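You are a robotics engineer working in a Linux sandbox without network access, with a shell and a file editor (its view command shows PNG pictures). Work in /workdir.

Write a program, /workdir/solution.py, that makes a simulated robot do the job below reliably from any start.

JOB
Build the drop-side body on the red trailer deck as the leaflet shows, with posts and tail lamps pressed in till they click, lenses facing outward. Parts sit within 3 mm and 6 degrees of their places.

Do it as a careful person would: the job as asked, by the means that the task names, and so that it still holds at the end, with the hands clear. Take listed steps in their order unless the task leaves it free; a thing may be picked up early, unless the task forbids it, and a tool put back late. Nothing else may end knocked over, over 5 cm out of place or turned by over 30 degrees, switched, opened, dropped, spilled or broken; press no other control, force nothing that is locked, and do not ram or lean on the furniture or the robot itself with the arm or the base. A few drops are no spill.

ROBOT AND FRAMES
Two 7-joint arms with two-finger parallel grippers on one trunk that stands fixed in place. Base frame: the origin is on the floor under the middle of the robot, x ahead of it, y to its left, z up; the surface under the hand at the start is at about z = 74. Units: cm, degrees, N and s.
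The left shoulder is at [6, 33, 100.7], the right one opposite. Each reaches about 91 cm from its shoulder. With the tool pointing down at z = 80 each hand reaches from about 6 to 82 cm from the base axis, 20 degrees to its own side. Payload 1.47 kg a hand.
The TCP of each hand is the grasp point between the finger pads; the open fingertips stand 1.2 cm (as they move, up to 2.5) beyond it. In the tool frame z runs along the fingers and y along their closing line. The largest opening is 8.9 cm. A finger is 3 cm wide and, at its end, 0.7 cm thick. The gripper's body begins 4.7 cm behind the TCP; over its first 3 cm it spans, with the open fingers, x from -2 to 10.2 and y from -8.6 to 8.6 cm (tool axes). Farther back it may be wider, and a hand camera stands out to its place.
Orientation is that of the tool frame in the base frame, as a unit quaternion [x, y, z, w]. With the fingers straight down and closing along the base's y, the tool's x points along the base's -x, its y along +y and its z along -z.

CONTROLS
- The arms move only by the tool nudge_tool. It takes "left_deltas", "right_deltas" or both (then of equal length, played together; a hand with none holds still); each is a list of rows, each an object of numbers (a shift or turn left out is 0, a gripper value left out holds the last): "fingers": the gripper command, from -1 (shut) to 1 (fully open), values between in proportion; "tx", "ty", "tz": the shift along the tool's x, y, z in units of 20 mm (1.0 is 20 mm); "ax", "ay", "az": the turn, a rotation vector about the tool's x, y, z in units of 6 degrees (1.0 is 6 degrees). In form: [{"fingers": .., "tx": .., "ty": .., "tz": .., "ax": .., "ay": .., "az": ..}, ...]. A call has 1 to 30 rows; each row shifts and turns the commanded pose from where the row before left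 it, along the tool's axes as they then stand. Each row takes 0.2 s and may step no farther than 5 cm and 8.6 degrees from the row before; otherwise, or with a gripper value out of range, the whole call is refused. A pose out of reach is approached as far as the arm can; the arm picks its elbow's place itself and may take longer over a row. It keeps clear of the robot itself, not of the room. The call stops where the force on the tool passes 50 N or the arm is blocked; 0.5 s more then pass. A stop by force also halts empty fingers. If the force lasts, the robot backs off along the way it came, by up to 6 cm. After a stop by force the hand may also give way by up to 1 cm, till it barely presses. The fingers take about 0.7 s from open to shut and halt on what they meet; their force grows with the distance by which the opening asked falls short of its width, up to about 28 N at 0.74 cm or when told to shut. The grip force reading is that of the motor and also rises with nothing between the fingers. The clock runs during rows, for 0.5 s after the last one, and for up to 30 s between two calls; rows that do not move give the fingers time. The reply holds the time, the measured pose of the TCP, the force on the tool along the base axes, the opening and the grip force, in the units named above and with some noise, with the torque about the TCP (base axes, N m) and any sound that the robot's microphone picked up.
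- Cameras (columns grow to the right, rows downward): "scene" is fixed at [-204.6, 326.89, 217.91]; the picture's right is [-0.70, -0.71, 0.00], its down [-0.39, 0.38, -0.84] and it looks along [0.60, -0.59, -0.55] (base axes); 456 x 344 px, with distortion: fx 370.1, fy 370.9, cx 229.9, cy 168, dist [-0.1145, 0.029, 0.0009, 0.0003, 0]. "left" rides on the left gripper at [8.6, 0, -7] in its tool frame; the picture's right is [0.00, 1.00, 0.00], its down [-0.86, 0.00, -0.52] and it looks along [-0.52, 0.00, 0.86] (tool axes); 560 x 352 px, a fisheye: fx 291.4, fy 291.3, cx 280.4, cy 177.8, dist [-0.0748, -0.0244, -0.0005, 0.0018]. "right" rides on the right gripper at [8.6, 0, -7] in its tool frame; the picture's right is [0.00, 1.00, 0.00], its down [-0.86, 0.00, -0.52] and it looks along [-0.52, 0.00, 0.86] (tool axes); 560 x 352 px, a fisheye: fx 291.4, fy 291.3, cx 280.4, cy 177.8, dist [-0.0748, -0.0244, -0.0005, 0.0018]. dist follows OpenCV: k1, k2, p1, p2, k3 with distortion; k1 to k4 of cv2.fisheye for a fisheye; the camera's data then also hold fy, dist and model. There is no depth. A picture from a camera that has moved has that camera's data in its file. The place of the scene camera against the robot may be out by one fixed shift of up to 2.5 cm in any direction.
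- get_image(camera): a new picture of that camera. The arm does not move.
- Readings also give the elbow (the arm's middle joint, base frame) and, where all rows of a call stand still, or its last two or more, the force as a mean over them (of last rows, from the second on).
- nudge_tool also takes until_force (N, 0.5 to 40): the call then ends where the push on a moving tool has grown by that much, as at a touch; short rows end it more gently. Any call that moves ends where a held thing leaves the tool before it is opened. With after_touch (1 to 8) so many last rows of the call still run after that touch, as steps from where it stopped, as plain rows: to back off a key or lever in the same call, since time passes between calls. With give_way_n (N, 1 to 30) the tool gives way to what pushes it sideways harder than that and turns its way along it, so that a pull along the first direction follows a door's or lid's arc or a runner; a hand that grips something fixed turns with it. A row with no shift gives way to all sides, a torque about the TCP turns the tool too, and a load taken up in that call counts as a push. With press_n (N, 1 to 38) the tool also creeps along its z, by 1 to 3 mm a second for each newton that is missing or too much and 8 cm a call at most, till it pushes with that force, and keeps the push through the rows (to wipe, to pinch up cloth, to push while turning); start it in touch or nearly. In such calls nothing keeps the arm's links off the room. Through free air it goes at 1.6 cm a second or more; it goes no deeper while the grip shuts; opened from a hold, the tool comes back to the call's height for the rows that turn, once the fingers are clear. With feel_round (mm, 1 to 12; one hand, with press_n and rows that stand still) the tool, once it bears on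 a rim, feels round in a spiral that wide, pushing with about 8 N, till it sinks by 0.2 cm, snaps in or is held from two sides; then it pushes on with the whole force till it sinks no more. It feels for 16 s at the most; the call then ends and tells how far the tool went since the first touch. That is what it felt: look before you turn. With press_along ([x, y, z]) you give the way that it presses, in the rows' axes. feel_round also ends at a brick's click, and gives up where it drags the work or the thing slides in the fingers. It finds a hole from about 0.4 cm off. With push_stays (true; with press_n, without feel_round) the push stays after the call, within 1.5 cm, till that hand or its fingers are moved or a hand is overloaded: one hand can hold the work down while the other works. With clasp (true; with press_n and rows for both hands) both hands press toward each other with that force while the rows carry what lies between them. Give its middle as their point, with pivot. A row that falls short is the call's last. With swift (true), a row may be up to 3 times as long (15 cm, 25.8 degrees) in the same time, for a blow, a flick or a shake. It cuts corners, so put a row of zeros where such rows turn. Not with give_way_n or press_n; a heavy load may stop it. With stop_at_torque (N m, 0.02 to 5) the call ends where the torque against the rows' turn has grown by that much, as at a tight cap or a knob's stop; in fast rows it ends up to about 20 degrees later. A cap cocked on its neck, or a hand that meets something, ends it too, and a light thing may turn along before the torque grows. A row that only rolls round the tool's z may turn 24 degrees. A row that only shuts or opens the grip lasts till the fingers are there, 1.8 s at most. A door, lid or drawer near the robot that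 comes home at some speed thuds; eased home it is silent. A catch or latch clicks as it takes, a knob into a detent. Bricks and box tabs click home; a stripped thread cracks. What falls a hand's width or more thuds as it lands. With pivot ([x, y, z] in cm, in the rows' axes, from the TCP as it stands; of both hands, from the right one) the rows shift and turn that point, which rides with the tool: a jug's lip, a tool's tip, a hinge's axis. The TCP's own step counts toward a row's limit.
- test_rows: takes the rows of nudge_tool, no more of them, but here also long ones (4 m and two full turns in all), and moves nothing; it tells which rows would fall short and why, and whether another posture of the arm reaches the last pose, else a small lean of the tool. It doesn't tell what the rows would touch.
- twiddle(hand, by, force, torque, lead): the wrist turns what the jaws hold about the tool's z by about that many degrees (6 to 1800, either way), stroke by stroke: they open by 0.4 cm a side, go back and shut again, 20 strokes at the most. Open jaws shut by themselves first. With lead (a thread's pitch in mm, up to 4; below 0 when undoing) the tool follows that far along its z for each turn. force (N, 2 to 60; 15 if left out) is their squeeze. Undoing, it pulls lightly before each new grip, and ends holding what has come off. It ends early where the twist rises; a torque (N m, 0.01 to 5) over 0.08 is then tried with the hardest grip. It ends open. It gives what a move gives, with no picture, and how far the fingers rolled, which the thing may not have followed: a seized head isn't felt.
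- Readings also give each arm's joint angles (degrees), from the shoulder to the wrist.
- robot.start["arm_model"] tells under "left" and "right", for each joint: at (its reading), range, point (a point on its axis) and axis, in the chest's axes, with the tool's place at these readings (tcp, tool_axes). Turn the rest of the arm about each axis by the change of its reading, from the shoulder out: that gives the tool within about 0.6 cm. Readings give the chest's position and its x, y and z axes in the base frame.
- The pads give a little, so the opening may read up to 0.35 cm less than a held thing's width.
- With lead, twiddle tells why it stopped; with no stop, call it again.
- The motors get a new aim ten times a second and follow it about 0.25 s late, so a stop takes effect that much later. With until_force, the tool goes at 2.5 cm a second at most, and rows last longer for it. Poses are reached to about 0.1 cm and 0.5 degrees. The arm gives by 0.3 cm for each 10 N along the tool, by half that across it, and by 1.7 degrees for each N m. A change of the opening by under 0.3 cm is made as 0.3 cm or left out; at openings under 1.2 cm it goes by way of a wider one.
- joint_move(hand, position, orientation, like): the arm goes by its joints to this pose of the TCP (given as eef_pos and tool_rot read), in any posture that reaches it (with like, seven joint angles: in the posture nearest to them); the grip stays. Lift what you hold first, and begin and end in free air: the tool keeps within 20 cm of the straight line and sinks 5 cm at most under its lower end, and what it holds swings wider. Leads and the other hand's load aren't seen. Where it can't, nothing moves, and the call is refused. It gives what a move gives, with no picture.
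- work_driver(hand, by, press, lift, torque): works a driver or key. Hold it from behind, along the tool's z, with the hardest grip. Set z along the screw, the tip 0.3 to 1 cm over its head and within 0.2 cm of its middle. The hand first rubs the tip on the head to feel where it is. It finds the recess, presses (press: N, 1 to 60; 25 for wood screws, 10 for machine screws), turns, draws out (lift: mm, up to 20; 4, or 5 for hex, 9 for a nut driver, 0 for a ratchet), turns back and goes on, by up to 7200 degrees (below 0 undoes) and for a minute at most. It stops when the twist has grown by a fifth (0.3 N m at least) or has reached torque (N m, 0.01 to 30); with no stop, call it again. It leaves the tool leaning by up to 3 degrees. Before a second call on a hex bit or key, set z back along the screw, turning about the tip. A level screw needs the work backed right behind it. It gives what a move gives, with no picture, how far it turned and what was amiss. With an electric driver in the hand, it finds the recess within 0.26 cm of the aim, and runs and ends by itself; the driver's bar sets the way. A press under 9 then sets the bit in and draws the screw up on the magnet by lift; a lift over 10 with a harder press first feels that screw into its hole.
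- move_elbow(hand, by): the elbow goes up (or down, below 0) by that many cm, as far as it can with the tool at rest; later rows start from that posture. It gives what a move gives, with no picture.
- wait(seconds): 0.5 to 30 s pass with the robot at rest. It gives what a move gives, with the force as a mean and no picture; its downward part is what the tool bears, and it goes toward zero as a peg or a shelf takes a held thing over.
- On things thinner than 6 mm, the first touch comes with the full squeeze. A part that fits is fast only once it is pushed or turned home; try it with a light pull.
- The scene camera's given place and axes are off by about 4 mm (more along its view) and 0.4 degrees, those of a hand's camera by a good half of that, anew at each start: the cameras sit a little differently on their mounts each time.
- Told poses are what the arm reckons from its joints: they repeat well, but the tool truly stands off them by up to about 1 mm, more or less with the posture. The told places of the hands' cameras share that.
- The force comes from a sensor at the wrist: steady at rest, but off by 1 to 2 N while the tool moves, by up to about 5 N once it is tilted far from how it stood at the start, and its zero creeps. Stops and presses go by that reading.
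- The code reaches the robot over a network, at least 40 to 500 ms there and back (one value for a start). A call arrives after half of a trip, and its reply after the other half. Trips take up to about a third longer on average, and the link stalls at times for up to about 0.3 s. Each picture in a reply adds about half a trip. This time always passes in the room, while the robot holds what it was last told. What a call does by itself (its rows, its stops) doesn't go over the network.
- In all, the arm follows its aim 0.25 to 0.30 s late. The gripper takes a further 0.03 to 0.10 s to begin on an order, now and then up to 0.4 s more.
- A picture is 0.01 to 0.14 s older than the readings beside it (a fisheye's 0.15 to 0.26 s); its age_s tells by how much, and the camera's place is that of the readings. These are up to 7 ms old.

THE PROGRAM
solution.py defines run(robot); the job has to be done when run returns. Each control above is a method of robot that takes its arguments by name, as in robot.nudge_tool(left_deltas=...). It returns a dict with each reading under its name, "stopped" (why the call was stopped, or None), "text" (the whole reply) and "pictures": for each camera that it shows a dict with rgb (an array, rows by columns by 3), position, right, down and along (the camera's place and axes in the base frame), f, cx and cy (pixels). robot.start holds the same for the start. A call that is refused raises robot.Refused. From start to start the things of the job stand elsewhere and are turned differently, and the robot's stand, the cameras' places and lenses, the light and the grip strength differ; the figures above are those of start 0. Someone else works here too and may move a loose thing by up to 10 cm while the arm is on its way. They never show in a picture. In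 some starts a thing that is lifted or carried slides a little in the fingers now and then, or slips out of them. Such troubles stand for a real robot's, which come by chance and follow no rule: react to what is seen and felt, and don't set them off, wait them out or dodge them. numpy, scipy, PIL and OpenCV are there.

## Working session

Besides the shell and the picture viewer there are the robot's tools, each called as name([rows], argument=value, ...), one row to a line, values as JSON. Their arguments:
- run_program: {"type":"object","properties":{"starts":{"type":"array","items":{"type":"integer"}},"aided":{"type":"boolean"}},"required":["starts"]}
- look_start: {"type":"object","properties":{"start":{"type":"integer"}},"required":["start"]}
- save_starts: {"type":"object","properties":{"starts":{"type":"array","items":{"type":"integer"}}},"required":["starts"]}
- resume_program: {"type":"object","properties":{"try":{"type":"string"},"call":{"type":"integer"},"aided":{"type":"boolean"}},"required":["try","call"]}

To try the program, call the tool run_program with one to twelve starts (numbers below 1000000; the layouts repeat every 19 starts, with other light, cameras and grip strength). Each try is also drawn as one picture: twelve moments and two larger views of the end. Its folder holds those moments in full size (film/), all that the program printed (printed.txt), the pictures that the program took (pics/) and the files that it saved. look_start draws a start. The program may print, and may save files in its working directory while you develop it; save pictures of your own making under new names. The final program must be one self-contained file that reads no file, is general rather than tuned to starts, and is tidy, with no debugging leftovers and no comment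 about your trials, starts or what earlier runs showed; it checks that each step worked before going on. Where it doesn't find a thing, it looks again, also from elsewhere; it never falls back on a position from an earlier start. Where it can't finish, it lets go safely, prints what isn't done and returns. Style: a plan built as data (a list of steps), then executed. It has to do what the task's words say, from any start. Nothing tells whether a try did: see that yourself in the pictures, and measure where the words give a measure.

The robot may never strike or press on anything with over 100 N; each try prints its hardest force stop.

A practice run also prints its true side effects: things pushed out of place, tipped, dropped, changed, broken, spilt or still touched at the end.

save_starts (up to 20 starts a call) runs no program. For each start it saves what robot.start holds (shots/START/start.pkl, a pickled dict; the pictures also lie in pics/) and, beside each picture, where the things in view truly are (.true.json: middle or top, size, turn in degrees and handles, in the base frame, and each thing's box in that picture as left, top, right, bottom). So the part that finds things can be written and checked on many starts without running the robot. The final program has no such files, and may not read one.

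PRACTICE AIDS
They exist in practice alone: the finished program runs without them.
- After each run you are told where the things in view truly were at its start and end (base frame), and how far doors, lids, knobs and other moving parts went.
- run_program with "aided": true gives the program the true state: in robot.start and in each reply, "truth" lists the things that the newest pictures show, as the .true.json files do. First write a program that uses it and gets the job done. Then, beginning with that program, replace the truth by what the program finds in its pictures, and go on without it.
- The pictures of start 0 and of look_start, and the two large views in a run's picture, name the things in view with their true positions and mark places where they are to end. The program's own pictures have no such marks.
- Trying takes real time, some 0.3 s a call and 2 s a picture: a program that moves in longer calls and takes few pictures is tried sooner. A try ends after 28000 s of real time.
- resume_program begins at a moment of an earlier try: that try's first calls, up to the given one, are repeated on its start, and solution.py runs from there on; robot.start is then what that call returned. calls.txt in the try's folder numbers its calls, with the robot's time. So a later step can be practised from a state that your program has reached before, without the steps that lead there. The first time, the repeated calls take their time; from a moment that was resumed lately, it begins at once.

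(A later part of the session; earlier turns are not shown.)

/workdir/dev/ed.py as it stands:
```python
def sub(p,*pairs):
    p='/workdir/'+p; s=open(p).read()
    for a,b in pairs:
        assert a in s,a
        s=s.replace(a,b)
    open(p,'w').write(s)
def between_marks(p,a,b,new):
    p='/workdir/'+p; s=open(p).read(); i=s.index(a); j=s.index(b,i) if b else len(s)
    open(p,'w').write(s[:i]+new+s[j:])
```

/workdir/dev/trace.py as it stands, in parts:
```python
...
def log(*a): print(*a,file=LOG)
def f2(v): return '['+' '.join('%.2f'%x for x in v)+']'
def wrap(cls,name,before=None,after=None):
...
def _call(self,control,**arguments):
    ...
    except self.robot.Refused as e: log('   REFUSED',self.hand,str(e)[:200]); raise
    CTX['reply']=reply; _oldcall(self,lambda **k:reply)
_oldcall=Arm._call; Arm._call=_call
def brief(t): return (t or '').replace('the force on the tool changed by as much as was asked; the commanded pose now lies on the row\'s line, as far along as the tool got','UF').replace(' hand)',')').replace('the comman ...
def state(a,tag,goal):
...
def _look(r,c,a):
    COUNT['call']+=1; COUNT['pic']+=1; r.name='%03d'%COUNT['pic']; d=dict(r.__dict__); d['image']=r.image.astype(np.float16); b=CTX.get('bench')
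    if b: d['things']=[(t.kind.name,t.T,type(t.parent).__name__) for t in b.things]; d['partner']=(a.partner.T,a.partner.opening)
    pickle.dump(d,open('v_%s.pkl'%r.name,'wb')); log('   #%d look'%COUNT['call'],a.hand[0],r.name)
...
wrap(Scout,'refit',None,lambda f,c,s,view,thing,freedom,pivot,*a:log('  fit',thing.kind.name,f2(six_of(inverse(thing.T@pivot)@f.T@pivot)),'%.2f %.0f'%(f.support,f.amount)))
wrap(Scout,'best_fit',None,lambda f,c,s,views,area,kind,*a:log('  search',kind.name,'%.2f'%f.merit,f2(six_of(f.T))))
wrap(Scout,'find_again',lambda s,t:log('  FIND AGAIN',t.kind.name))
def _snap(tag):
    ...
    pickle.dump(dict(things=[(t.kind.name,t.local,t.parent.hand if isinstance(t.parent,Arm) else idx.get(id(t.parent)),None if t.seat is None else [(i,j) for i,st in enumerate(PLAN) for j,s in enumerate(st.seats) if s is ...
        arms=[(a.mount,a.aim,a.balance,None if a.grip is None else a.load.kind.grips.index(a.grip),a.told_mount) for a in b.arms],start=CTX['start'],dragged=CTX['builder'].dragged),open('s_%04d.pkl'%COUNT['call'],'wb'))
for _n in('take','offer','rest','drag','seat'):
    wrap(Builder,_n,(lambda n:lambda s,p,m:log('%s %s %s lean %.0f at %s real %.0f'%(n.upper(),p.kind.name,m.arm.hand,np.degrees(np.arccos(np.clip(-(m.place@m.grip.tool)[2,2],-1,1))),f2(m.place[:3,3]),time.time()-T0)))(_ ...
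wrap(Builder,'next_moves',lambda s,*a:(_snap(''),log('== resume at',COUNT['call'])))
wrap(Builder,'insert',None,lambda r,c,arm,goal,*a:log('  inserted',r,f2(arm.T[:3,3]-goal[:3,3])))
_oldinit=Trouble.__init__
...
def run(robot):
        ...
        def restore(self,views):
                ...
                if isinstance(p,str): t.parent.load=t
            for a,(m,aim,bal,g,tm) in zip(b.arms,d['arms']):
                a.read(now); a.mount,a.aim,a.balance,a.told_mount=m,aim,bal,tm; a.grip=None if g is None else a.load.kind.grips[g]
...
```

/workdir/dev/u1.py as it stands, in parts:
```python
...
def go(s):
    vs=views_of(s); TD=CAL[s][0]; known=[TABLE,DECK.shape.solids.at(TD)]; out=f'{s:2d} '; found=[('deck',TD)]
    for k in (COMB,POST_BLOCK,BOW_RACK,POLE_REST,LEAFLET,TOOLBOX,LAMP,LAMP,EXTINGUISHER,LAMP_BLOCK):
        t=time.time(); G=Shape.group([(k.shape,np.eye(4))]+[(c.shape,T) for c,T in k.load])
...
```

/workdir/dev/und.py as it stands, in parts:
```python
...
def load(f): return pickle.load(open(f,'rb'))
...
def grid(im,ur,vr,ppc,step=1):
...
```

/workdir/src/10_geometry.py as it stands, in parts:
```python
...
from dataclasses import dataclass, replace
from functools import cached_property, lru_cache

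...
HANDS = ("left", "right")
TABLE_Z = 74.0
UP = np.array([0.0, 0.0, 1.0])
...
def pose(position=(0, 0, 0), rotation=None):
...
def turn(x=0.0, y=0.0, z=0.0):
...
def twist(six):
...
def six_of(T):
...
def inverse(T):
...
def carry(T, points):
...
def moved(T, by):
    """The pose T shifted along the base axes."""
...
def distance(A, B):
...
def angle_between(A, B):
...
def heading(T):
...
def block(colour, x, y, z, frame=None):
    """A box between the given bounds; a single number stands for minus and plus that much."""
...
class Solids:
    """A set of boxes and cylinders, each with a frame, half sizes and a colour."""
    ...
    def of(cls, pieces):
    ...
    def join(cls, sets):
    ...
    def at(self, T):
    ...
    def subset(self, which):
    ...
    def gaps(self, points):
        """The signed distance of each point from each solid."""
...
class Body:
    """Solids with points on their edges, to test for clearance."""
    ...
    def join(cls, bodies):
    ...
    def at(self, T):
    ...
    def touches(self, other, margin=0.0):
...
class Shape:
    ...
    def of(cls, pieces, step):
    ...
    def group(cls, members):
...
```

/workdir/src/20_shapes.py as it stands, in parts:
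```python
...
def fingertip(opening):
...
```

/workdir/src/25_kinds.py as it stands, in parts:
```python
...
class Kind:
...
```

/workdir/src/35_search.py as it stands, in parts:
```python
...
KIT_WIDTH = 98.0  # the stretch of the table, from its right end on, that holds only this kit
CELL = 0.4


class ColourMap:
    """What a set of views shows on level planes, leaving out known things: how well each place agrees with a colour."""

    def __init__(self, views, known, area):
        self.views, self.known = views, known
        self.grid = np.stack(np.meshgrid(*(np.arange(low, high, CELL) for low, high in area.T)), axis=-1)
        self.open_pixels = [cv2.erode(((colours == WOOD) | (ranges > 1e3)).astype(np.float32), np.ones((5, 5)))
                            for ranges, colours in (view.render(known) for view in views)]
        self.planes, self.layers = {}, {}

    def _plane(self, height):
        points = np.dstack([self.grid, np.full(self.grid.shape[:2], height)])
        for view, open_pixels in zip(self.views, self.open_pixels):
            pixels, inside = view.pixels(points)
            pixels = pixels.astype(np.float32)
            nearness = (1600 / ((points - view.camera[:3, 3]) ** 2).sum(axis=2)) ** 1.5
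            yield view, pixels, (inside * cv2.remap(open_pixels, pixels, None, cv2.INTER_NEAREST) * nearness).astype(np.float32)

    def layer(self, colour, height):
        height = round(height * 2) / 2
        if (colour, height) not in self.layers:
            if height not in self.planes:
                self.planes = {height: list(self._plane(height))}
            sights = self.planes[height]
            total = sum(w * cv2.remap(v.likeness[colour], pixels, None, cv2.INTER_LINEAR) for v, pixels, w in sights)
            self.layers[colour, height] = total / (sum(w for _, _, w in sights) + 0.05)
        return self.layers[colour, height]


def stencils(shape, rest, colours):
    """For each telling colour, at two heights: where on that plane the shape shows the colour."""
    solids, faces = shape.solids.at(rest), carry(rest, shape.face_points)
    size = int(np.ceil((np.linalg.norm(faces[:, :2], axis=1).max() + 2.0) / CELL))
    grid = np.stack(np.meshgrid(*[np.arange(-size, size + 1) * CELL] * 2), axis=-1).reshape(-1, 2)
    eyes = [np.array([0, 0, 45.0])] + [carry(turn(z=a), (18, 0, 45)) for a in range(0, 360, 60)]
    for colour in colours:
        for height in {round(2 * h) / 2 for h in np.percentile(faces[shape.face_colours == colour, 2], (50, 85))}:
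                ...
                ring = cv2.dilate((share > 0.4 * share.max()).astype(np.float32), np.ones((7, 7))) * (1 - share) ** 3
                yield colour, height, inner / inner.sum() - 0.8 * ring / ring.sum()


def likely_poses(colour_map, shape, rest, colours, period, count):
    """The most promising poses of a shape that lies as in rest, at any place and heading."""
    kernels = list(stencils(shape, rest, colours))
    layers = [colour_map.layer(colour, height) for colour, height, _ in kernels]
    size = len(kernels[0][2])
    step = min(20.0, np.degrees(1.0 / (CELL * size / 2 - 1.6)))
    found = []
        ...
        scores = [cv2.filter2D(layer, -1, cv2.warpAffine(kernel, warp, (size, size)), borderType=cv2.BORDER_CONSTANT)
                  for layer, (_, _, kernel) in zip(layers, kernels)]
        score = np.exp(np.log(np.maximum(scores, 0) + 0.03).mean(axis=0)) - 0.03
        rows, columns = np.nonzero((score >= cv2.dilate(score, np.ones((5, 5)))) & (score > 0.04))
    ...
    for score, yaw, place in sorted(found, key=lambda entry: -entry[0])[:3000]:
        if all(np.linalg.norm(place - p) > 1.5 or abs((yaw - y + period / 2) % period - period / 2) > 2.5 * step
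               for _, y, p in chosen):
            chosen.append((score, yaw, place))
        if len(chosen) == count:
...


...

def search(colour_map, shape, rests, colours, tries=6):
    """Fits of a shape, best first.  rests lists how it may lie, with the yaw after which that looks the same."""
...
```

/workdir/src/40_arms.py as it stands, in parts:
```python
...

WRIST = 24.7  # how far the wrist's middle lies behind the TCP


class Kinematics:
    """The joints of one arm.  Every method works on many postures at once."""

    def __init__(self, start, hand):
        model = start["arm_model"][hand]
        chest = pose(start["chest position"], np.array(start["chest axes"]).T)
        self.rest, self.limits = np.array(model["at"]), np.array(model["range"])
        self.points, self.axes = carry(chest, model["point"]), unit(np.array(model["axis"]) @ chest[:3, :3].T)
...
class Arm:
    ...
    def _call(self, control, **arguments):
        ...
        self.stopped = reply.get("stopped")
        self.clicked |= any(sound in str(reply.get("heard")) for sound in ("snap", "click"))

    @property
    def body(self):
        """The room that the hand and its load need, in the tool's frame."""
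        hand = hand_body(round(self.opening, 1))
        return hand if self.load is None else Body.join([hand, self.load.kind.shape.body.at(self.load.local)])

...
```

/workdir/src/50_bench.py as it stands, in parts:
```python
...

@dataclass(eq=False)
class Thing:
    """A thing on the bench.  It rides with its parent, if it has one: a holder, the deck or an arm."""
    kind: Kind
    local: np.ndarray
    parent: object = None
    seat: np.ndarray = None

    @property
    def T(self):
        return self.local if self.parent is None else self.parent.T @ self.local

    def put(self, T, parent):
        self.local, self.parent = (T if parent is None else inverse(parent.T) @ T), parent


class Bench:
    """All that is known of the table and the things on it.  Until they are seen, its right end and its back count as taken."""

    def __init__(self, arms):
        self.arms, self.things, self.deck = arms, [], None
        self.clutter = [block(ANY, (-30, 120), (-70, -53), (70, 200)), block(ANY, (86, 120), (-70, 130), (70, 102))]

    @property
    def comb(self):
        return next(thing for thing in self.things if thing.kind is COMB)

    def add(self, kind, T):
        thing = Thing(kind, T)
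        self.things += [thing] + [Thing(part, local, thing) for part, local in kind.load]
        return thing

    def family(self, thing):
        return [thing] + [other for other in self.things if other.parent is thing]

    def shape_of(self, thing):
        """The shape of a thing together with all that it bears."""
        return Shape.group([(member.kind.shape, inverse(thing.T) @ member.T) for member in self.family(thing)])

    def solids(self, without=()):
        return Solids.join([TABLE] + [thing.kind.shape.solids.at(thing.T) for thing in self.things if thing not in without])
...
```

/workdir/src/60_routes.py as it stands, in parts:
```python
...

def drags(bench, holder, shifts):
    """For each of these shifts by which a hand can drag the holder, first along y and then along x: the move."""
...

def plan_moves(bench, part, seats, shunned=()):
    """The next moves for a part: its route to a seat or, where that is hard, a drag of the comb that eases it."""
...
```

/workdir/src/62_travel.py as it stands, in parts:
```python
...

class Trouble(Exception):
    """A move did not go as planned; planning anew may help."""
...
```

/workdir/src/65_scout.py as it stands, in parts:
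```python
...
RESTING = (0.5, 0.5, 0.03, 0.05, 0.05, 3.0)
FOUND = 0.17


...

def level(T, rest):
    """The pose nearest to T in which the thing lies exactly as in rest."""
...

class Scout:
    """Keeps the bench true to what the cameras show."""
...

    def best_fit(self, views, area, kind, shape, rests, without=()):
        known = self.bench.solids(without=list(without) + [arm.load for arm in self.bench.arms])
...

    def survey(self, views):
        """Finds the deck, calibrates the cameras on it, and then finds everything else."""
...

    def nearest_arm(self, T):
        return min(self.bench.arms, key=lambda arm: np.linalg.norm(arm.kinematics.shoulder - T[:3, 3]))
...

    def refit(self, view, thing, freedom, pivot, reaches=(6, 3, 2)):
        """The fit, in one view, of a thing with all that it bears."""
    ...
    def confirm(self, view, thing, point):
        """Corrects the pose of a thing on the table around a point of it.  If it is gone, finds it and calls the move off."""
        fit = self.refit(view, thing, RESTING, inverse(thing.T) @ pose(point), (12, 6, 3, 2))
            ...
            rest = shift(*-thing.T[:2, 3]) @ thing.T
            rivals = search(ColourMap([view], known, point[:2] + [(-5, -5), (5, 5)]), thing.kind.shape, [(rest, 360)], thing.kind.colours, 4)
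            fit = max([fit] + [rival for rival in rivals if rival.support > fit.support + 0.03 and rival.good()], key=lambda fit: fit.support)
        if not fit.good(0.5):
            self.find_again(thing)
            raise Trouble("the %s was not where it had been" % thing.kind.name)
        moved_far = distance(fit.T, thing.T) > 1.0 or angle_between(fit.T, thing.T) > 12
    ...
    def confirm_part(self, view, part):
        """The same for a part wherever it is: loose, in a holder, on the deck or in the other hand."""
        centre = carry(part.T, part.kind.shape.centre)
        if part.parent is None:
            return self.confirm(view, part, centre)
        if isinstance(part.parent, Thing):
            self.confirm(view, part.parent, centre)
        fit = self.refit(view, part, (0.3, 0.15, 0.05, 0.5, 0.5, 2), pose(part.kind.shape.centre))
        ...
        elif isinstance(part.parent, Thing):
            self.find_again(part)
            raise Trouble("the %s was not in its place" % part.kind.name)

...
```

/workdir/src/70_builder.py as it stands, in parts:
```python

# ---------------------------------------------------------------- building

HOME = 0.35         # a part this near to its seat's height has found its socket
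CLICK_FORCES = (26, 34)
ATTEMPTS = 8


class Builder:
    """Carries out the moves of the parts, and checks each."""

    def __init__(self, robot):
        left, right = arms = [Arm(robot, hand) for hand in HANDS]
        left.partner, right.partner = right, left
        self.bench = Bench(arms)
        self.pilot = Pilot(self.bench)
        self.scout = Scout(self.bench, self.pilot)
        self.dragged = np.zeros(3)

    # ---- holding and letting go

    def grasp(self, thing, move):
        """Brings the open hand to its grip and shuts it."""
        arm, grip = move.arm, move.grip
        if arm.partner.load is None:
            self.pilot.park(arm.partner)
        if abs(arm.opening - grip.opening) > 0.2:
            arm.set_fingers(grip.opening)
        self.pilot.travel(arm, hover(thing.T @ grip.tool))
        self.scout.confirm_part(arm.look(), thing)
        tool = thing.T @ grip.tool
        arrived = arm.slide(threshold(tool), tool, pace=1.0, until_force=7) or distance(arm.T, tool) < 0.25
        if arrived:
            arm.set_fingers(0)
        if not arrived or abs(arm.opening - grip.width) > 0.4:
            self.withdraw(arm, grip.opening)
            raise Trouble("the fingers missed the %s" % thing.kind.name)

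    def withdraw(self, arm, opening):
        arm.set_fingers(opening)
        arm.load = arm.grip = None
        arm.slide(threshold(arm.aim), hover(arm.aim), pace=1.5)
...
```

View /workdir/v/a.png

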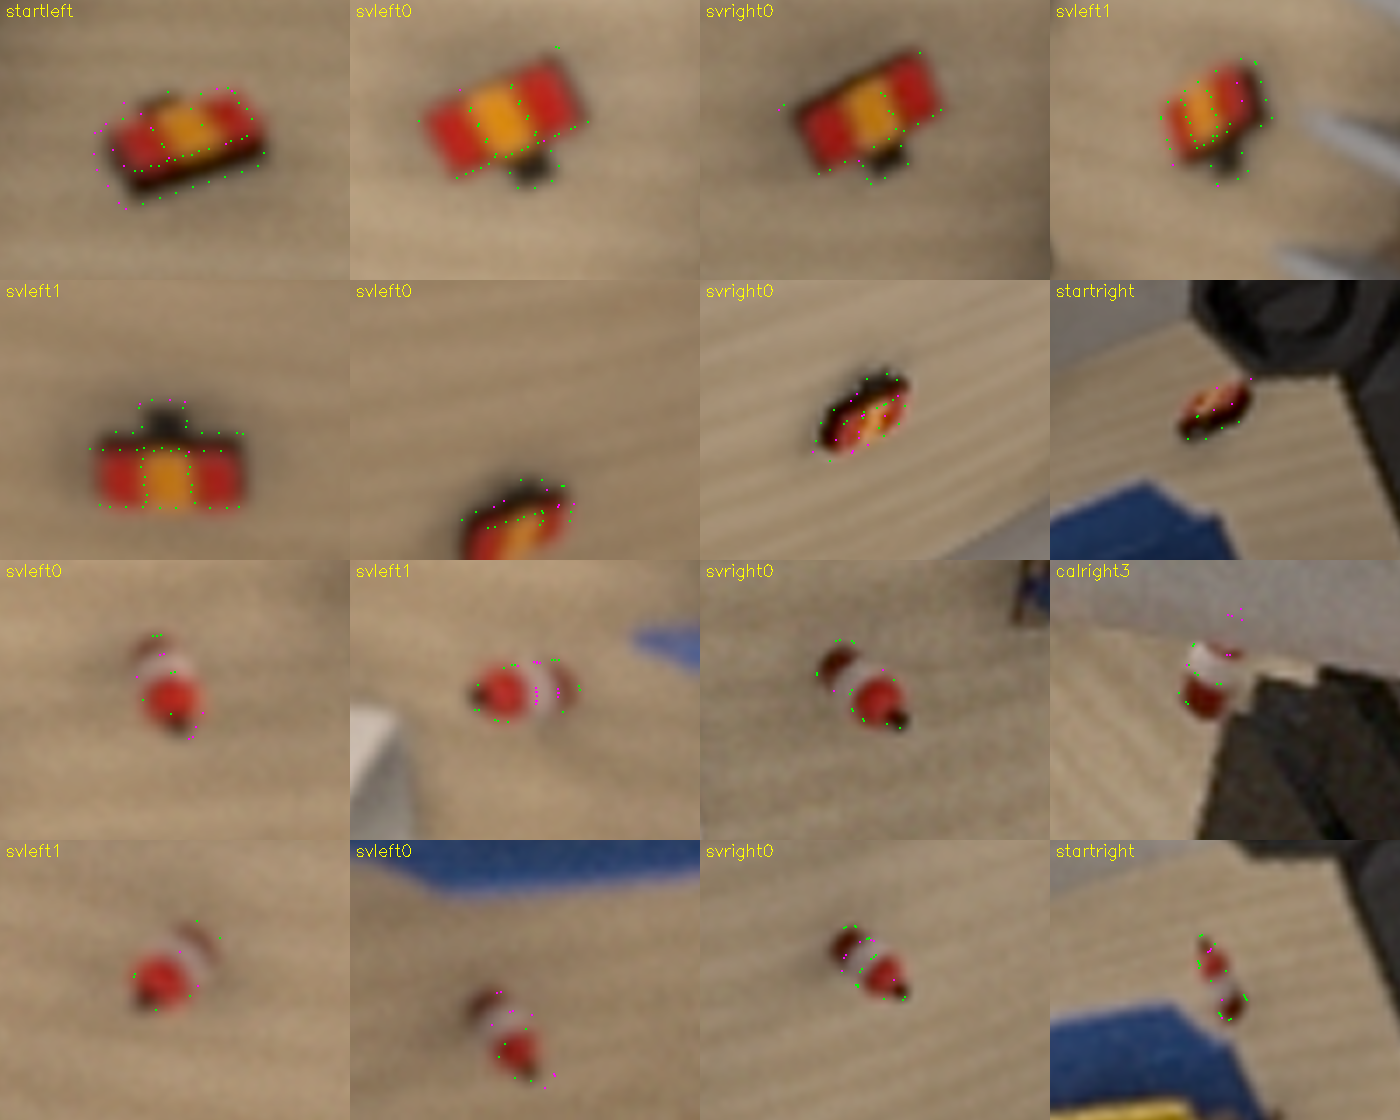

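```bash
cd /workdir/dev && python - <<'EOF'
from ed import *
sub('src/35_search.py',('''yield colour, height, inner / inner.sum() - 0.8 * ring / ring.sum()''','''yield colour, height, inner.sum(), inner / inner.sum() - 0.8 * ring / ring.sum()'''),
('''    kernels = list(stencils(shape, rest, colours))
    layers = [colour_map.layer(colour, height) for colour, height, _ in kernels]
    size = len(kernels[0][2])
''','''    tints, heights, areas, kernels = zip(*stencils(shape, rest, colours))
    layers, size = list(map(colour_map.layer, tints, heights)), len(kernels[0])
'''),
("for layer, (_, _, kernel) in zip(layers, kernels)]","for layer, kernel in zip(layers, kernels)]"),
("np.exp(np.log(np.maximum(scores, 0) + 0.03).mean(axis=0)) - 0.03","np.exp(np.average(np.log(np.maximum(scores, 0) + 0.05), axis=0, weights=np.sqrt(areas))) - 0.05"),
('''        if all(np.linalg.norm(place - p) > 1.5 or abs((yaw - y + period / 2) % period - period / 2) > 2.5 * step
               for _, y, p in chosen):
''','''        nearby = [(np.linalg.norm(place - p), abs((yaw - y + period / 2) % period - period / 2))
                  for _, y, p in chosen if np.linalg.norm(place - p) < 3.0]
        if len(nearby) < 3 and all(gap > 1.5 or turned > 2.5 * step for gap, turned in nearby):
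'''),("colours, tries=6)","colours, tries=8)"))
EOF
sed -i 's/for k in (COMB,POST_BLOCK,BOW_RACK,POLE_REST,LEAFLET,TOOLBOX,LAMP,LAMP,EXTINGUISHER,LAMP_BLOCK):/for k in (COMB,POST_BLOCK,BOW_RACK,POLE_REST,LEAFLET,TOOLBOX,LAMP,LAMP,EXTINGUISHER,LAMP_BLOCK):/; s/out+=.%s %.2f\/%.2f .%(k.name\[:4\],f.merit,other\[0\])/out+="%.2f\/%.2f "%(f.merit,other[0])/' u1.py
export OMP_NUM_THREADS=1; (python u1.py 0 1 2 3 4 5 6 7 8 9 > /tmp/a &  python u1.py 10 11 12 13 14 15 16 17 18 > /tmp/b; wait); cat /tmp/a /tmp/b
```

```text
 0 0.49/0.00 0.60/0.29 0.61/0.31 0.40/0.22 0.99/0.00 0.76/0.00 0.64/0.47 0.47/0.07 0.22/0.08 0.81/0.21 
 1 0.52/0.00 0.55/0.28 0.55/0.29 0.43/0.32 1.00/0.00 0.79/0.00 0.53/0.40 0.40/0.07 0.25/0.00 0.70/0.24 
 2 0.53/0.00 0.54/0.29 0.68/0.34 0.59/0.40 0.92/0.00 0.78/0.00 0.36/0.32 0.32/0.10 0.19/0.00 0.72/0.00 
 3 0.51/0.00 0.62/0.32 0.69/0.35 0.56/0.36 0.97/0.00 0.64/0.00 0.35/0.35 0.35/0.09 0.18/0.03 0.72/0.21 
 4 0.46/0.00 0.58/0.27 0.58/0.27 0.38/0.28 1.00/0.00 0.76/0.00 0.47/0.46 0.46/0.09 0.21/0.03 0.69/0.23 
 5 0.48/0.00 0.45/0.25 0.54/0.28 0.55/0.36 1.00/0.00 0.77/0.00 0.47/0.00 0.26/0.10 0.15/0.08 0.79/0.24 
 6 0.51/0.00 0.53/0.28 0.60/0.30 0.34/0.23 0.99/0.00 0.72/0.00 0.49/0.39 0.39/0.12 0.16/0.03 0.73/0.16 
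 7 0.51/0.00 0.54/0.25 0.61/0.31 0.54/0.39 1.00/0.00 0.75/0.00 0.49/0.27 0.27/0.10 0.15/0.00 0.65/0.24 
 8 0.46/0.00 0.49/0.22 0.59/0.30 0.54/0.38 0.84/0.00 0.64/0.00 0.22/0.21 0.21/0.08 0.15/0.00 0.67/0.22 
 9 0.51/0.00 0.55/0.33 0.65/0.29 0.62/0.44 1.00/0.00 0.85/0.00 0.46/0.40 0.40/0.08 0.20/0.00 0.83/0.24 
10 0.48/0.00 0.56/0.30 0.55/0.28 0.36/0.24 0.99/0.00 0.73/0.00 0.54/0.33 0.33/0.08 0.24/0.09 0.88/0.27 
11 0.51/0.00 0.59/0.29 0.65/0.35 0.37/0.20 0.99/0.00 0.74/0.00 0.46/0.41 0.41/0.10 0.20/0.01 0.74/0.14 
12 0.45/0.00 0.50/0.29 0.62/0.31 0.57/0.42 1.00/0.00 0.77/0.00 0.34/0.33 0.33/0.09 0.16/0.00 0.64/0.24 
13 0.53/0.00 0.48/0.26 0.55/0.31 0.46/0.36 0.99/0.00 0.76/0.00 0.38/0.29 0.29/0.11 0.22/0.00 0.73/0.15 
14 0.57/0.00 0.55/0.32 0.60/0.30 0.42/0.26 1.00/0.00 0.73/0.00 0.48/0.34 0.34/0.09 0.21/0.03 0.74/0.00 
15 0.51/0.00 0.59/0.28 0.68/0.36 0.55/0.34 0.92/0.00 0.73/0.00 0.47/0.37 0.37/0.00 0.19/0.00 0.77/0.27 
16 0.49/0.00 0.53/0.24 0.60/0.31 0.48/0.35 0.93/0.00 0.75/0.00 0.29/0.24 0.24/0.10 0.18/0.00 0.71/0.28 
17 0.49/0.00 0.55/0.26 0.51/0.34 0.55/0.34 1.00/0.00 0.70/0.00 0.34/0.27 0.27/0.10 0.21/0.00 0.68/0.23 
18 0.60/0.00 0.64/0.31 0.65/0.36 0.51/0.41 0.93/0.00 0.77/0.00 0.38/0.36 0.36/0.08 0.24/0.00 0.80/0.16 
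```

```bash
cd /workdir/dev && python - <<'EOF'
from ed import *
between_marks('src/35_search.py','class ColourMap:','def stencils','''class ColourMap:
    """What a set of views shows on level planes, leaving out known things: how well each place agrees with a colour."""

    def __init__(self, views, known, area):
        self.views, self.known = views, known
        self.grid = np.stack(np.meshgrid(*(np.arange(low, high, CELL) for low, high in area.T)), axis=-1)
        self.renders = [view.render(known) for view in views]
        self.planes, self.layers = {}, {}

    def _plane(self, height):
        """For each view: where it shows the places of this plane, and how well."""
        points = np.dstack([self.grid, np.full(self.grid.shape[:2], height)])
        for view, (ranges, colours) in zip(self.views, self.renders):
            pixels, inside = view.pixels(points)
            pixels, span = pixels.astype(np.float32), np.linalg.norm(points - view.camera[:3, 3], axis=2)
            nearest = cv2.erode(np.where(colours == WOOD, np.float32(1e4), ranges), np.ones((5, 5)))
            clear = cv2.remap(nearest, pixels, None, cv2.INTER_NEAREST) > span
            yield pixels, (inside * clear * (40 / span) ** 3).astype(np.float32)

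    def layer(self, colour, height):
        height = round(height * 2) / 2
        if (colour, height) not in self.layers:
            if height not in self.planes:
                self.planes = {height: list(self._plane(height))}
            total, weights = 0.0, 0.05
            for view, (ranges, colours), (pixels, weight) in zip(self.views, self.renders, self.planes[height]):
                explained = np.isin(colours, (ANY,) + LOOK_ALIKES.get(colour, (colour,))) & (ranges < 1e3)
                open_pixels = cv2.erode((~explained).astype(np.float32), np.ones((5, 5)))
                weight = weight * cv2.remap(open_pixels, pixels, None, cv2.INTER_NEAREST)
                total = total + weight * cv2.remap(view.likeness[colour], pixels, None, cv2.INTER_LINEAR)
                weights = weights + weight
            self.layers[colour, height] = total / weights
        return self.layers[colour, height]


''')
sub('src/35_search.py',("CELL = 0.4\n","""CELL = 0.4
LOOK_ALIKES = {WOOD: (), AMBER: (AMBER, YELLOW, RED), BLACK: (BLACK, HOLE),
               GREY: (GREY, WHITE, STEEL), STEEL: (GREY, WHITE, STEEL)}
"""))
sub('src/40_arms.py',('''WRIST = 24.7  # how far the wrist's middle lies behind the TCP
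''','''WRIST = 24.7  # how far the wrist's middle lies behind the TCP


class Trouble(Exception):
    """A move did not go as planned; planning anew may help."""


class Impasse(Exception):
    """The job cannot be finished."""
'''),
('''        self.clicked |= any(sound in str(reply.get("heard")) for sound in ("snap", "click"))
''','''        self.clicked |= any(sound in str(reply.get("heard")) for sound in ("snap", "click"))
        for arm in (self, self.partner):
            if arm.load is not None and arm.opening < arm.grip.width - 0.38:
                part, arm.load, arm.grip, self.aim = arm.load, None, None, self.T
                part.lose()
                raise Trouble("the %s slipped out of the fingers" % part.kind.name)
'''))
between_marks('src/62_travel.py','class Trouble','TRUNK =','')
between_marks('src/50_bench.py','@dataclass(eq=False)',None,'''@dataclass(eq=False)
class Thing:
    """A thing on the bench.  It rides with its parent, if it has one: a holder, the deck or an arm."""
    kind: Kind
    local: np.ndarray
    parent: object = None
    seat: np.ndarray = None  # where it has been fitted
    socket: tuple = None     # the holder and the pose in it that it last left or was about to take
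    lost: bool = False

    @property
    def T(self):
        return self.local if self.parent is None else self.parent.T @ self.local

    @property
    def centre(self):
        return carry(self.T, self.kind.shape.centre)

    def put(self, T, parent):
        self.local, self.parent, self.lost = (T if parent is None else inverse(parent.T) @ T), parent, False

    def lose(self):
        """Notes that the thing is no longer where it was."""
        self.put(self.T, None)
        self.seat, self.lost = None, True


class Bench:
    """All that is known of the table and the things on it.  Until seen, its right end and its back count as taken."""

    def __init__(self, arms):
        self.arms, self.things, self.deck = arms, [], None
        self.clutter = [block(ANY, (-30, 120), (-70, -53), (70, 200)), block(ANY, (86, 120), (-70, 130), (70, 102))]

    @property
    def comb(self):
        return next(thing for thing in self.things if thing.kind is COMB)

    def add(self, kind, T):
        thing = Thing(kind, T)
        self.things += [thing] + [Thing(part, local, thing) for part, local in kind.load]
        return thing

    def family(self, thing):
        return [thing] + [other for other in self.things if other.parent is thing]

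    def shape_of(self, thing):
        """The shape of a thing together with all that it bears."""
        return Shape.group([(member.kind.shape, inverse(thing.T) @ member.T) for member in self.family(thing)])

    def others(self, without):
        return [thing for thing in self.things if thing not in without and not thing.lost]

    def solids(self, without=()):
        return Solids.join([TABLE] + [thing.kind.shape.solids.at(thing.T) for thing in self.others(without)])

    def room(self, without=()):
        """All that a hand has to keep clear of, apart from the other hand."""
        fixed = Solids.join([TABLE, Solids.of(self.clutter)])
        tops = fixed.frames[:, :3, 3] + fixed.halves * UP
        return Body.join([Body(fixed, tops)] + [thing.kind.shape.body.at(thing.T) for thing in self.others(without)])

    def top(self):
        """The height of the highest thing of the kit that stands on the table."""
        standing = [thing for thing in self.others([arm.load for arm in self.arms]) if thing.kind is not LEAFLET]
        return max([TABLE_Z + 10] + [carry(thing.T, thing.kind.shape.body.points)[:, 2].max() for thing in standing])

    def floors(self, point):
        """The heights of the flat tops around a point, on which a part that falls there can come to lie."""
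        boards = [thing.kind.shape.solids.subset([0]).at(thing.T) for thing in self.others(()) if not thing.kind.entry]
        return [TABLE_Z] + [board.frames[0, 2, 3] + board.halves[0, 2] for board in boards if board.frames[0, 2, 2] > 0.99
                            and board.gaps(np.array([[point[0], point[1], TABLE_Z]]))[0, 0] < 12]
''')
between_marks('src/60_routes.py','def drags(','def plan_moves','''def drag_corner(by):
    """A holder is pulled aside first and then nearer, and pushed back the other way round."""
    return by * ((1, 0, 0) if by[0] > 0 else (0, 1, 0))


def drags(bench, holder, shifts):
    """For each of these shifts by which a hand can drag the holder: the move."""
    around, nearby = bench.room(without=bench.family(holder)), bench.room(without=[holder])
    body, grips = bench.shape_of(holder).body, holder.kind.grips
    takes = [(strain + grip.cost, Move("drag", arm, grip, holder.T)) for arm in bench.arms
             for grip, strain in zip(grips, strains(arm, [holder.T @ grip.tool for grip in grips])) if strain < DEAREST]
    takes = [move for _, move in sorted(takes, key=lambda option: option[0]) if has_room(move.grip, move.place, nearby)]
    for by in shifts:
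        corner = drag_corner(by)
        way = (by, (by + corner) / 2, corner, corner / 2)
        if not any(body.at(moved(holder.T, stage + 0.7 * UP)).touches(around, 0.4) for stage in way):
            ends = (replace(take, place=moved(take.place, by)) for take in takes)
            yield from itertools.islice((move for move in ends if has_room(move.grip, move.place, around)
                                         and strains(move.arm, move.place @ move.grip.tool)[0] < DEAREST), 1)


''')
sub('src/65_scout.py',('FOUND = 0.17\n','''ASLANT = ((0, 5), (80, 10))
SURE, LIKELY, FAINT = 0.3, 0.19, 0.04  # merits of a sighting
'''))
between_marks('src/65_scout.py','    def best_fit(','    def survey(','''    def locate(self, kind, shape, rests, views, area, without=()):
        """The pose of a thing within the area, or None.  Doubtful sightings get closer looks, which join the views."""
        def sightings(views, area):
            known = self.bench.solids(without=list(without) + [arm.load for arm in self.bench.arms])
            return search(ColourMap(views, known, area), shape, rests, kind.colours) if views else []

        doubted = []
        for fit in sightings(views, area):
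            centre = carry(fit.T, shape.centre)
            if fit.merit > SURE:
                return fit.T
            if fit.merit > FAINT and len(doubted) < 3 and all(np.linalg.norm(centre - place) > 5 for place in doubted):
                doubted.append(centre)
                close = self.look_around(self.scout_for(centre), centre, 23, ASLANT)
                views += close
                fit = max([fit] + sightings(close, square(centre, 12)), key=lambda fit: fit.merit)
                if fit.merit > LIKELY:
                    return fit.T
        return None

    def discover(self, kind, views):
        """Adds a thing of this kind to the bench; the list of views grows if it takes more looks."""
        shape = Shape.group([(kind.shape, np.eye(4))] + [(part.shape, T) for part, T in kind.load])
        for rests, span in ((kind.lying(TABLE_Z)[:1], 38), (kind.lying(TABLE_Z), 50), (kind.lying(TABLE_Z), None)):
            T = self.locate(kind, shape, rests, views, WORK_AREA)
            if T is not None:
                return self.bench.add(kind, level(T, rests))
            views += self.overview(span) if span else []
        raise Impasse("the %s is nowhere to be seen" % kind.name)

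''')
between_marks('src/65_scout.py','def level(','class Scout','''def level(T, rests):
    """The pose nearest to T in which the thing lies exactly as in one of these rests."""
    rest = min((rest for rest, _ in rests), key=lambda rest: np.linalg.norm(rest[2] - T[2]))
    return pose((T[0, 3], T[1, 3], rest[2, 3]), (turn(z=heading(T @ inverse(rest))) @ rest)[:3, :3])


def square(centre, half):
    return centre[:2] + [(-half, -half), (half, half)]


''')
between_marks('src/65_scout.py','    def nearest_arm(','    def refit(','''    def scout_for(self, point):
        """The arm that is to look at a point: the one that is busy anyway, else the nearer one."""
        return min(self.bench.arms, key=lambda arm: (arm.load is None, np.linalg.norm(arm.kinematics.shoulder - point)))

    def find_again(self, thing):
        """Searches for a thing that has been moved or dropped: first nearby, then all over the table."""
        bench, kind = self.bench, thing.kind
        family, shape = bench.family(thing), bench.shape_of(thing)
        centre = np.r_[thing.centre[:2], TABLE_Z + 2]
        views = self.look_around(self.scout_for(centre), centre, 32, FROM_ABOVE[:3])
        if thing.socket:
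            holder, local = thing.socket
            fit = verify(shape, holder.T @ local, (0.3, 0.3, 0.3, 2, 2, 3), views, bench.solids(), (5, 3, 2))
            if fit.merit > SURE and fit.good(0.6):
                return thing.put(fit.T, holder)
        floors = bench.floors(centre) if kind.entry else [TABLE_Z]
        rests = [rest for height in floors for rest in kind.lying(height)]
        for area, span in ((square(centre, 18), 44), (WORK_AREA, 36), (WORK_AREA, None)):
            T = self.locate(kind, shape, rests, views, area, family)
            if T is not None:
                return thing.put(level(T, rests), None)
            views += self.overview(span) if span else []
        raise Impasse("the %s is nowhere to be seen" % kind.name)

''')
sub('src/65_scout.py',('''            self.find_again(thing)
            raise Trouble("the %s was not where''','''            thing.lose()
            raise Trouble("the %s was not where'''),('''            self.find_again(part)
            raise''','''            part.lose()
            raise'''),('''        centre = carry(part.T, part.kind.shape.centre)
        if part.parent is None:
            return self.confirm(view, part, centre)''','''        if part.parent is None:
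            return self.confirm(view, part, part.centre)'''),("self.confirm(view, part.parent, centre)","self.confirm(view, part.parent, part.centre)"),
("point[:2] + [(-5, -5), (5, 5)]","square(point, 5)"),("If it is gone, finds it and calls the move off.","If it is gone, calls the move off."))
open('/workdir/src/70_builder.py','w').write('''

# ---------------------------------------------------------------- building

HOME = 0.35  # a part this near to its seat's height is in; one that clicks is on its way once it has sunk so far
CLICK_FORCES = (26, 34)
NEAR_ENOUGH = (0.22, 4.0)  # how far a fitted part may seem to be off, in cm and degrees
ATTEMPTS = 8


class Builder:
    """Carries out the moves of the parts, and checks each."""

    def __init__(self, robot):
        left, right = arms = [Arm(robot, hand) for hand in HANDS]
        left.partner, right.partner = right, left
        self.bench = Bench(arms)
        self.pilot = Pilot(self.bench)
        self.scout = Scout(self.bench, self.pilot)
        self.dragged = np.zeros(3)

    # ---- holding and letting go

    def grasp(self, thing, move):
        """Brings the open hand to its grip and shuts it."""
        arm, grip = move.arm, move.grip
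        if arm.partner.load is None:
            self.pilot.park(arm.partner)
        if abs(arm.opening - grip.opening) > 0.2:
            arm.set_fingers(grip.opening)
        self.pilot.travel(arm, hover(thing.T @ grip.tool))
        self.scout.confirm_part(arm.look(), thing)
        tool = thing.T @ grip.tool
        arrived = arm.slide(threshold(tool), tool, pace=1.0, until_force=7) or distance(arm.T, tool) < 0.25
        if arrived:
            arm.set_fingers(0)
        if not arrived or abs(arm.opening - grip.width) > 0.4:
            self.withdraw(arm, grip.opening)
            raise Trouble("the fingers missed the %s" % thing.kind.name)

    @staticmethod
    def withdraw(arm, opening):
        arm.load = arm.grip = None
        arm.set_fingers(opening)
        arm.slide(threshold(arm.aim), hover(arm.aim), pace=1.5)

    def release(self, arm, parent):
        arm.load.put(arm.load.T, parent)
        self.withdraw(arm, arm.grip.opening)

    @staticmethod
    def adopt(move):
        """Of the symmetric ways to describe how the part is held, takes the one that this move has."""
        arm, part = move.arm, move.arm.load
        twin = min(part.kind.twins, key=lambda twin: angle_between(part.local @ twin @ move.grip.tool, np.eye(4)))
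        part.local, arm.grip = part.local @ twin, move.grip

    # ---- the moves

    def take(self, part, move):
        arm, giver = move.arm, part.parent
        self.grasp(part, move)
        part.socket, part.seat = (giver, part.local) if isinstance(giver, Thing) else None, None
        off = six_of(inverse(arm.T) @ part.T @ move.grip.tool) * (1, 0, 1, 0, 1, 0)
        part.put(arm.T @ twist(off) @ inverse(move.grip.tool), arm)
        arm.load, arm.grip = part, move.grip
        if isinstance(giver, Arm):
            self.withdraw(giver, giver.grip.opening)
            self.pilot.park(giver)
        else:
            arm.slide(moved(arm.aim, (part.kind.entry + 1.8 if giver is self.bench.deck else 3.0) * UP), pace=1.0)

    def offer(self, part, move):
        self.pilot.park(move.arm.partner)
        self.pilot.travel(move.arm, move.place @ move.grip.tool)
        self.scout.confirm_load(move.arm.look(), move.arm)

    def rest(self, part, move):
        arm = move.arm
        self.adopt(move)
        self.pilot.park(arm.partner)
        self.pilot.travel(arm, moved(move.place @ inverse(part.local), 2.5 * UP))
        self.scout.confirm_load(arm.look(), arm)
        goal = move.place @ inverse(part.local)
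        arm.slide(moved(goal, 1.5 * UP), moved(goal, -0.5 * UP), pace=0.25, until_force=2.5)
        self.release(arm, None)
        part.put(moved(move.place, -0.04 * UP), None)

    def drag(self, holder, move):
        arm, by = move.arm, move.place[:3, 3] - holder.T[:3, 3]
        self.grasp(holder, move)
        start = arm.aim
        arm.slide(moved(start, drag_corner(by)), moved(start, by), pace=0.5, until_force=12)
        by = (arm.T - start)[:3, 3] * (1, 1, 0)
        holder.put(moved(holder.T, by), None)
        self.dragged += by
        self.withdraw(arm, move.grip.opening)

    def seat(self, part, move):
        arm, deck, entry = move.arm, self.bench.deck, part.kind.entry
        self.adopt(move)
        self.pilot.park(arm.partner)
        for _ in range(3):
            self.pilot.travel(arm, moved(deck.T @ move.seat @ inverse(part.local), (entry + 1.8) * UP))
            view = arm.look()
            self.scout.confirm_load(view, arm)
            self.scout.confirm(view, deck, (deck.T @ move.seat)[:3, 3])
            goal, part.socket = deck.T @ move.seat @ inverse(part.local), (deck, move.seat)
            if self.insert(arm, goal, entry, entry - HOME if part.kind.clicks else HOME):
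                break
            arm.slide(moved(arm.aim, (goal[2, 3] + entry + 1.8 - arm.aim[2, 3]) * UP), pace=1.0)
        else:
            raise Trouble("the %s does not go in" % part.kind.name)
        if part.kind.clicks:
            self.press(arm, CLICK_FORCES)
        self.release(arm, deck)
        part.local = move.seat
        if part.kind.clicks and not arm.clicked:
            self.press_from_above(arm, part)
        self.check_seat(part, move)

    @staticmethod
    def insert(arm, goal, entry, enough):
        """Lowers the part into its socket, feeling for it if it lands on the rim; True if it got low enough."""
        arm.slide(moved(goal, (entry + 1.3) * UP), pace=1.0)
        arm.clicked, height = False, np.inf
        while height - (arm.T[2, 3] - goal[2, 3]) > 0.3:
            arm.slide(moved(arm.aim, (goal[2, 3] - 0.6 - arm.aim[2, 3]) * UP), pace=0.3, until_force=5)
            height = arm.T[2, 3] - goal[2, 3]
            if height > enough:
                arm.slide(still=4, press_n=8, feel_round=4, press_along=[float(x) for x in -arm.T[2, :3]])
            if arm.T[2, 3] - goal[2, 3] <= enough:
                return True
        return False

    @staticmethod
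    def press(arm, forces):
        """Pushes down, harder each time, till a click is heard."""
        for force in forces:
            if not arm.clicked:
                arm.slide(moved(arm.aim, -2.0 * UP), pace=0.15, until_force=force)

    def press_from_above(self, arm, part):
        """Pushes a part home with the shut fingers."""
        top = carry(part.T, part.kind.shape.face_points)[:, 2].max()
        tool = moved(arm.aim, np.r_[part.T[:2, 3], top + 1.5] - carry(arm.aim, (0, 0, fingertip(0))))
        arm.set_fingers(0)
        self.pilot.travel(arm, tool)
        arm.slide(moved(tool, -2.0 * UP), pace=0.3, until_force=5)
        self.press(arm, CLICK_FORCES)
        arm.slide(tool, hover(tool), pace=1.5)

    def check_seat(self, part, move):
        """Counts the part as fitted if it has clicked, or if the camera shows it in its place."""
        arm = move.arm
        if not (part.kind.clicks and arm.clicked):
            shifted, turned = self.scout.misfit(arm.look(), part)
            if shifted > NEAR_ENOUGH[0] or turned > NEAR_ENOUGH[1]:
                raise Trouble("the %s does not sit right" % part.kind.name)
        part.local = part.seat = move.seat

    # ---- the plan

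    def open_seats(self, step):
        return [seat for seat in step.seats if not any(thing.seat is seat for thing in self.bench.things)]

    def next_moves(self, step, shunned):
        """The part of this step that is to be moved next, and its moves."""
        loose = [thing for thing in self.bench.things if thing.kind is step.kind and thing.seat is None]
        for part in sorted(loose, key=lambda part: (not isinstance(part.parent, Arm), part.T[0, 3])):
            moves = plan_moves(self.bench, part, self.open_seats(step), shunned)
            if moves:
                return part, moves
        raise Impasse("no hand can bring a %s to its place" % step.kind.name)

    def persist(self, work, attempts=ATTEMPTS):
        """Does a piece of work, beginning anew after each trouble."""
        for _ in range(attempts):
            try:
                for thing in self.bench.things:
                    if thing.lost:
                        self.scout.find_again(thing)
                return work()
            except Trouble as trouble:
                reason = str(trouble)
                print("Trying again:", reason)
        raise Impasse(reason)

    def fit_part(self, step, shunned):
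        """Fits one more part of the step."""
        wanting = len(self.open_seats(step))
        while len(self.open_seats(step)) >= wanting:
            part, moves = self.next_moves(step, shunned)
            for move in moves:
                shunned.append(move.grip)
                getattr(self, move.act)(self.bench.comb if move.act == "drag" else part, move)
                shunned.pop()

    def return_comb(self):
        """Pushes the comb back to about where it stood."""
        while np.linalg.norm(self.dragged) > 2.5:
            shifts = [np.array([x, y, 0.0]) for x in range(0, 15) for y in range(-14, 15)]
            shifts = sorted((by for by in shifts if np.linalg.norm(self.dragged + by) < np.linalg.norm(self.dragged) - 1),
                            key=lambda by: np.linalg.norm(self.dragged + by))
            move, before = next(drags(self.bench, self.bench.comb, shifts), None), np.linalg.norm(self.dragged)
            if move is None:
                return
            self.drag(self.bench.comb, move)
            if np.linalg.norm(self.dragged) > before - 0.5:
                raise Trouble("the comb does not go back")

    def carry_out(self, step):
        while self.open_seats(step):
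            self.persist(partial(self.fit_part, step, []))
        if not any(thing.parent is self.bench.comb for thing in self.bench.things):
            with suppress(Impasse):
                self.persist(self.return_comb, 3)

    def stand_back(self):
        """Lays down whatever a hand still holds, and takes both hands away."""
        for arm in self.bench.arms:
            with suppress(Trouble):
                if arm.load is not None:
                    router = Router(self.bench, arm.load, [])
                    rests = (moves[0] for cost, moves in sorted(router.onward(arm, arm.grip), key=lambda option: option[0]))
                    for move in itertools.islice(filter(router.is_free, rests), 1):
                        self.rest(arm.load, move)
            with suppress(Trouble):
                if arm.load is not None:
                    arm.slide(moved(arm.aim, (TABLE_Z - arm.aim[2, 3]) * UP), pace=0.5, until_force=3)
                    self.release(arm, None)
            with suppress(Trouble):
                self.pilot.park(arm)


def run(robot):
    builder = Builder(robot)
    views = [View(arm.hand, robot.start["pictures"][arm.hand], arm.T, arm.mount, arm.balance)
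             for arm in builder.bench.arms]
    try:
        builder.scout.survey(views)
        for step in PLAN:
            builder.carry_out(step)
    except (Impasse, Trouble, robot.Refused) as reason:
        print("Stopped: %s." % reason)
    builder.stand_back()
    for step in PLAN:
        if builder.open_seats(step):
            print("Not done: %d x %s." % (len(builder.open_seats(step)), step.kind.name))
''')
sub('src/10_geometry.py',("import cached_property, lru_cache","import cached_property, lru_cache, partial"))
s=open('/workdir/src/65_scout.py').read()+'''
    def misfit(self, view, part):
        """How far a part on the deck is off the pose that it should have, in cm and degrees.  Corrects that pose."""
        self.confirm(view, part.parent, part.centre)
        fit, should = self.refit(view, part, (0.3, 0.3, 0.1, 1.5, 1.5, 2), pose(part.kind.shape.centre)), part.T
        if not fit.good(0.35):
            part.lose()
            raise Trouble("the %s is not in its place" % part.kind.name)
        part.put(fit.T, part.parent)
        return np.linalg.norm(part.centre - carry(should, part.kind.shape.centre)), angle_between(fit.T, should)
'''
open('/workdir/src/65_scout.py','w').write(s)
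sub('dev/trace.py',("wrap(Scout,'best_fit',None,lambda f,c,s,views,area,kind,*a:log('  search',kind.name,'%.2f'%f.merit,f2(six_of(f.T))))","""wrap(None,'search',None,lambda f,c,cm,shape,rests,colours,*a:log('  search',colours,' '.join('%.2f'%x.merit for x in f[:3]),f2(f[0].T[:3,3]),'%.0f'%heading(f[0].T)) if f and not a else None)
wrap(Scout,'misfit',None,lambda r,c,*a:log('  misfit %.2f %.1f'%r))"""),
("wrap(Builder,'next_moves',lambda s,*a:(_snap(''),log('== resume at',COUNT['call'])))","wrap(Builder,'next_moves',lambda s,*a:(_snap(''),log('== resume at',COUNT['call'])))\nwrap(Scout,'find_again',lambda s,*a:(_snap(''),log('== resume at',COUNT['call'])))"),
("dragged=CTX['builder'].dragged),open","dragged=CTX['builder'].dragged,extra=[(t.lost,t.socket and (idx[id(t.socket[0])],t.socket[1])) for t in b.things]),open"),
("            for a,(m,aim,bal,g,tm)","            for t,(lost,so) in zip(b.things,d['extra']): t.lost=lost; t.socket=so and (b.things[so[0]],so[1])\n            for a,(m,aim,bal,g,tm)"),
("d['things']=[(t.kind.name,t.T,type(t.parent).__name__) for t in b.things]","d['things']=[(t.kind.name,t.T,type(t.parent).__name__) for t in b.things if not t.lost]; d['grip']=a.grip and a.grip.tool"),
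("    CTX['reply']=reply; _oldcall(self,lambda **k:reply)","    CTX['reply']=reply\n    try: _oldcall(self,lambda **k:reply)\n    except Trouble: state(self,'DROP',self.T); raise"))
EOF
cd ..; ./build.sh dev/trace.py; cd dev; export OMP_NUM_THREADS=1; (python u1.py 0 1 2 3 4 5 6 7 8 9 > /tmp/a &  python u1.py 10 11 12 13 14 15 16 17 18 > /tmp/b; wait); cat /tmp/a /tmp/b
```

```text
2121 solution.py
 0 0.49/0.00 0.60/0.29 0.61/0.31 0.40/0.22 0.99/0.00 0.76/0.00 0.64/0.47 0.47/0.07 0.23/0.22 0.81/0.21 
 1 0.52/0.00 0.55/0.28 0.55/0.29 0.43/0.32 1.00/0.00 0.79/0.00 0.53/0.40 0.40/0.07 0.25/0.10 0.70/0.24 
 2 0.53/0.00 0.54/0.29 0.68/0.34 0.59/0.40 0.92/0.00 0.78/0.00 0.36/0.32 0.32/0.10 0.19/0.12 0.72/0.00 
 3 0.51/0.00 0.62/0.32 0.69/0.35 0.56/0.36 0.97/0.00 0.64/0.00 0.35/0.35 0.35/0.09 0.18/0.03 0.72/0.21 
 4 0.46/0.00 0.58/0.27 0.58/0.27 0.38/0.28 1.00/0.00 0.76/0.00 0.47/0.46 0.46/0.09 0.21/0.09 0.69/0.23 
 5 0.48/0.00 0.45/0.25 0.54/0.28 0.55/0.36 1.00/0.00 0.77/0.00 0.47/0.00 0.26/0.10 0.15/0.09 0.79/0.24 
 6 0.51/0.00 0.53/0.28 0.60/0.30 0.34/0.23 0.99/0.00 0.72/0.00 0.49/0.39 0.39/0.12 0.19/0.16 0.73/0.16 
 7 0.51/0.00 0.54/0.25 0.61/0.31 0.54/0.39 1.00/0.00 0.75/0.00 0.49/0.27 0.27/0.10 0.15/0.06 0.65/0.24 
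 8 0.46/0.00 0.49/0.22 0.59/0.30 0.54/0.38 0.84/0.00 0.64/0.00 0.22/0.21 0.21/0.08 0.15/0.09 0.67/0.22 
 9 0.51/0.00 0.55/0.33 0.65/0.29 0.62/0.44 1.00/0.00 0.85/0.00 0.46/0.40 0.40/0.08 0.20/0.00 0.83/0.24 
10 0.48/0.00 0.56/0.30 0.55/0.28 0.36/0.24 0.99/0.00 0.73/0.00 0.54/0.33 0.33/0.08 0.24/0.18 0.88/0.27 
11 0.51/0.00 0.59/0.29 0.65/0.35 0.37/0.20 0.99/0.00 0.74/0.00 0.46/0.41 0.41/0.10 0.25/0.20 0.74/0.14 
12 0.45/0.00 0.50/0.29 0.62/0.31 0.57/0.42 1.00/0.00 0.77/0.00 0.34/0.33 0.33/0.09 0.16/0.09 0.64/0.24 
13 0.53/0.00 0.48/0.26 0.55/0.31 0.46/0.36 0.99/0.00 0.76/0.00 0.38/0.29 0.29/0.11 0.22/0.15 0.73/0.15 
14 0.57/0.00 0.55/0.32 0.60/0.30 0.42/0.26 1.00/0.00 0.73/0.00 0.48/0.34 0.34/0.09 0.21/0.20 0.74/0.00 
15 0.51/0.00 0.59/0.28 0.68/0.36 0.55/0.34 0.92/0.00 0.73/0.00 0.47/0.37 0.37/0.00 0.19/0.14 0.77/0.27 
16 0.49/0.00 0.53/0.24 0.60/0.31 0.48/0.35 0.93/0.00 0.75/0.00 0.29/0.24 0.24/0.10 0.18/0.00 0.71/0.28 
17 0.49/0.00 0.55/0.26 0.51/0.34 0.55/0.34 1.00/0.00 0.70/0.00 0.34/0.27 0.27/0.10 0.21/0.08 0.68/0.23 
18 0.60/0.00 0.64/0.31 0.65/0.36 0.51/0.41 0.93/0.00 0.77/0.00 0.38/0.36 0.36/0.08 0.24/0.13 0.80/0.16 
```

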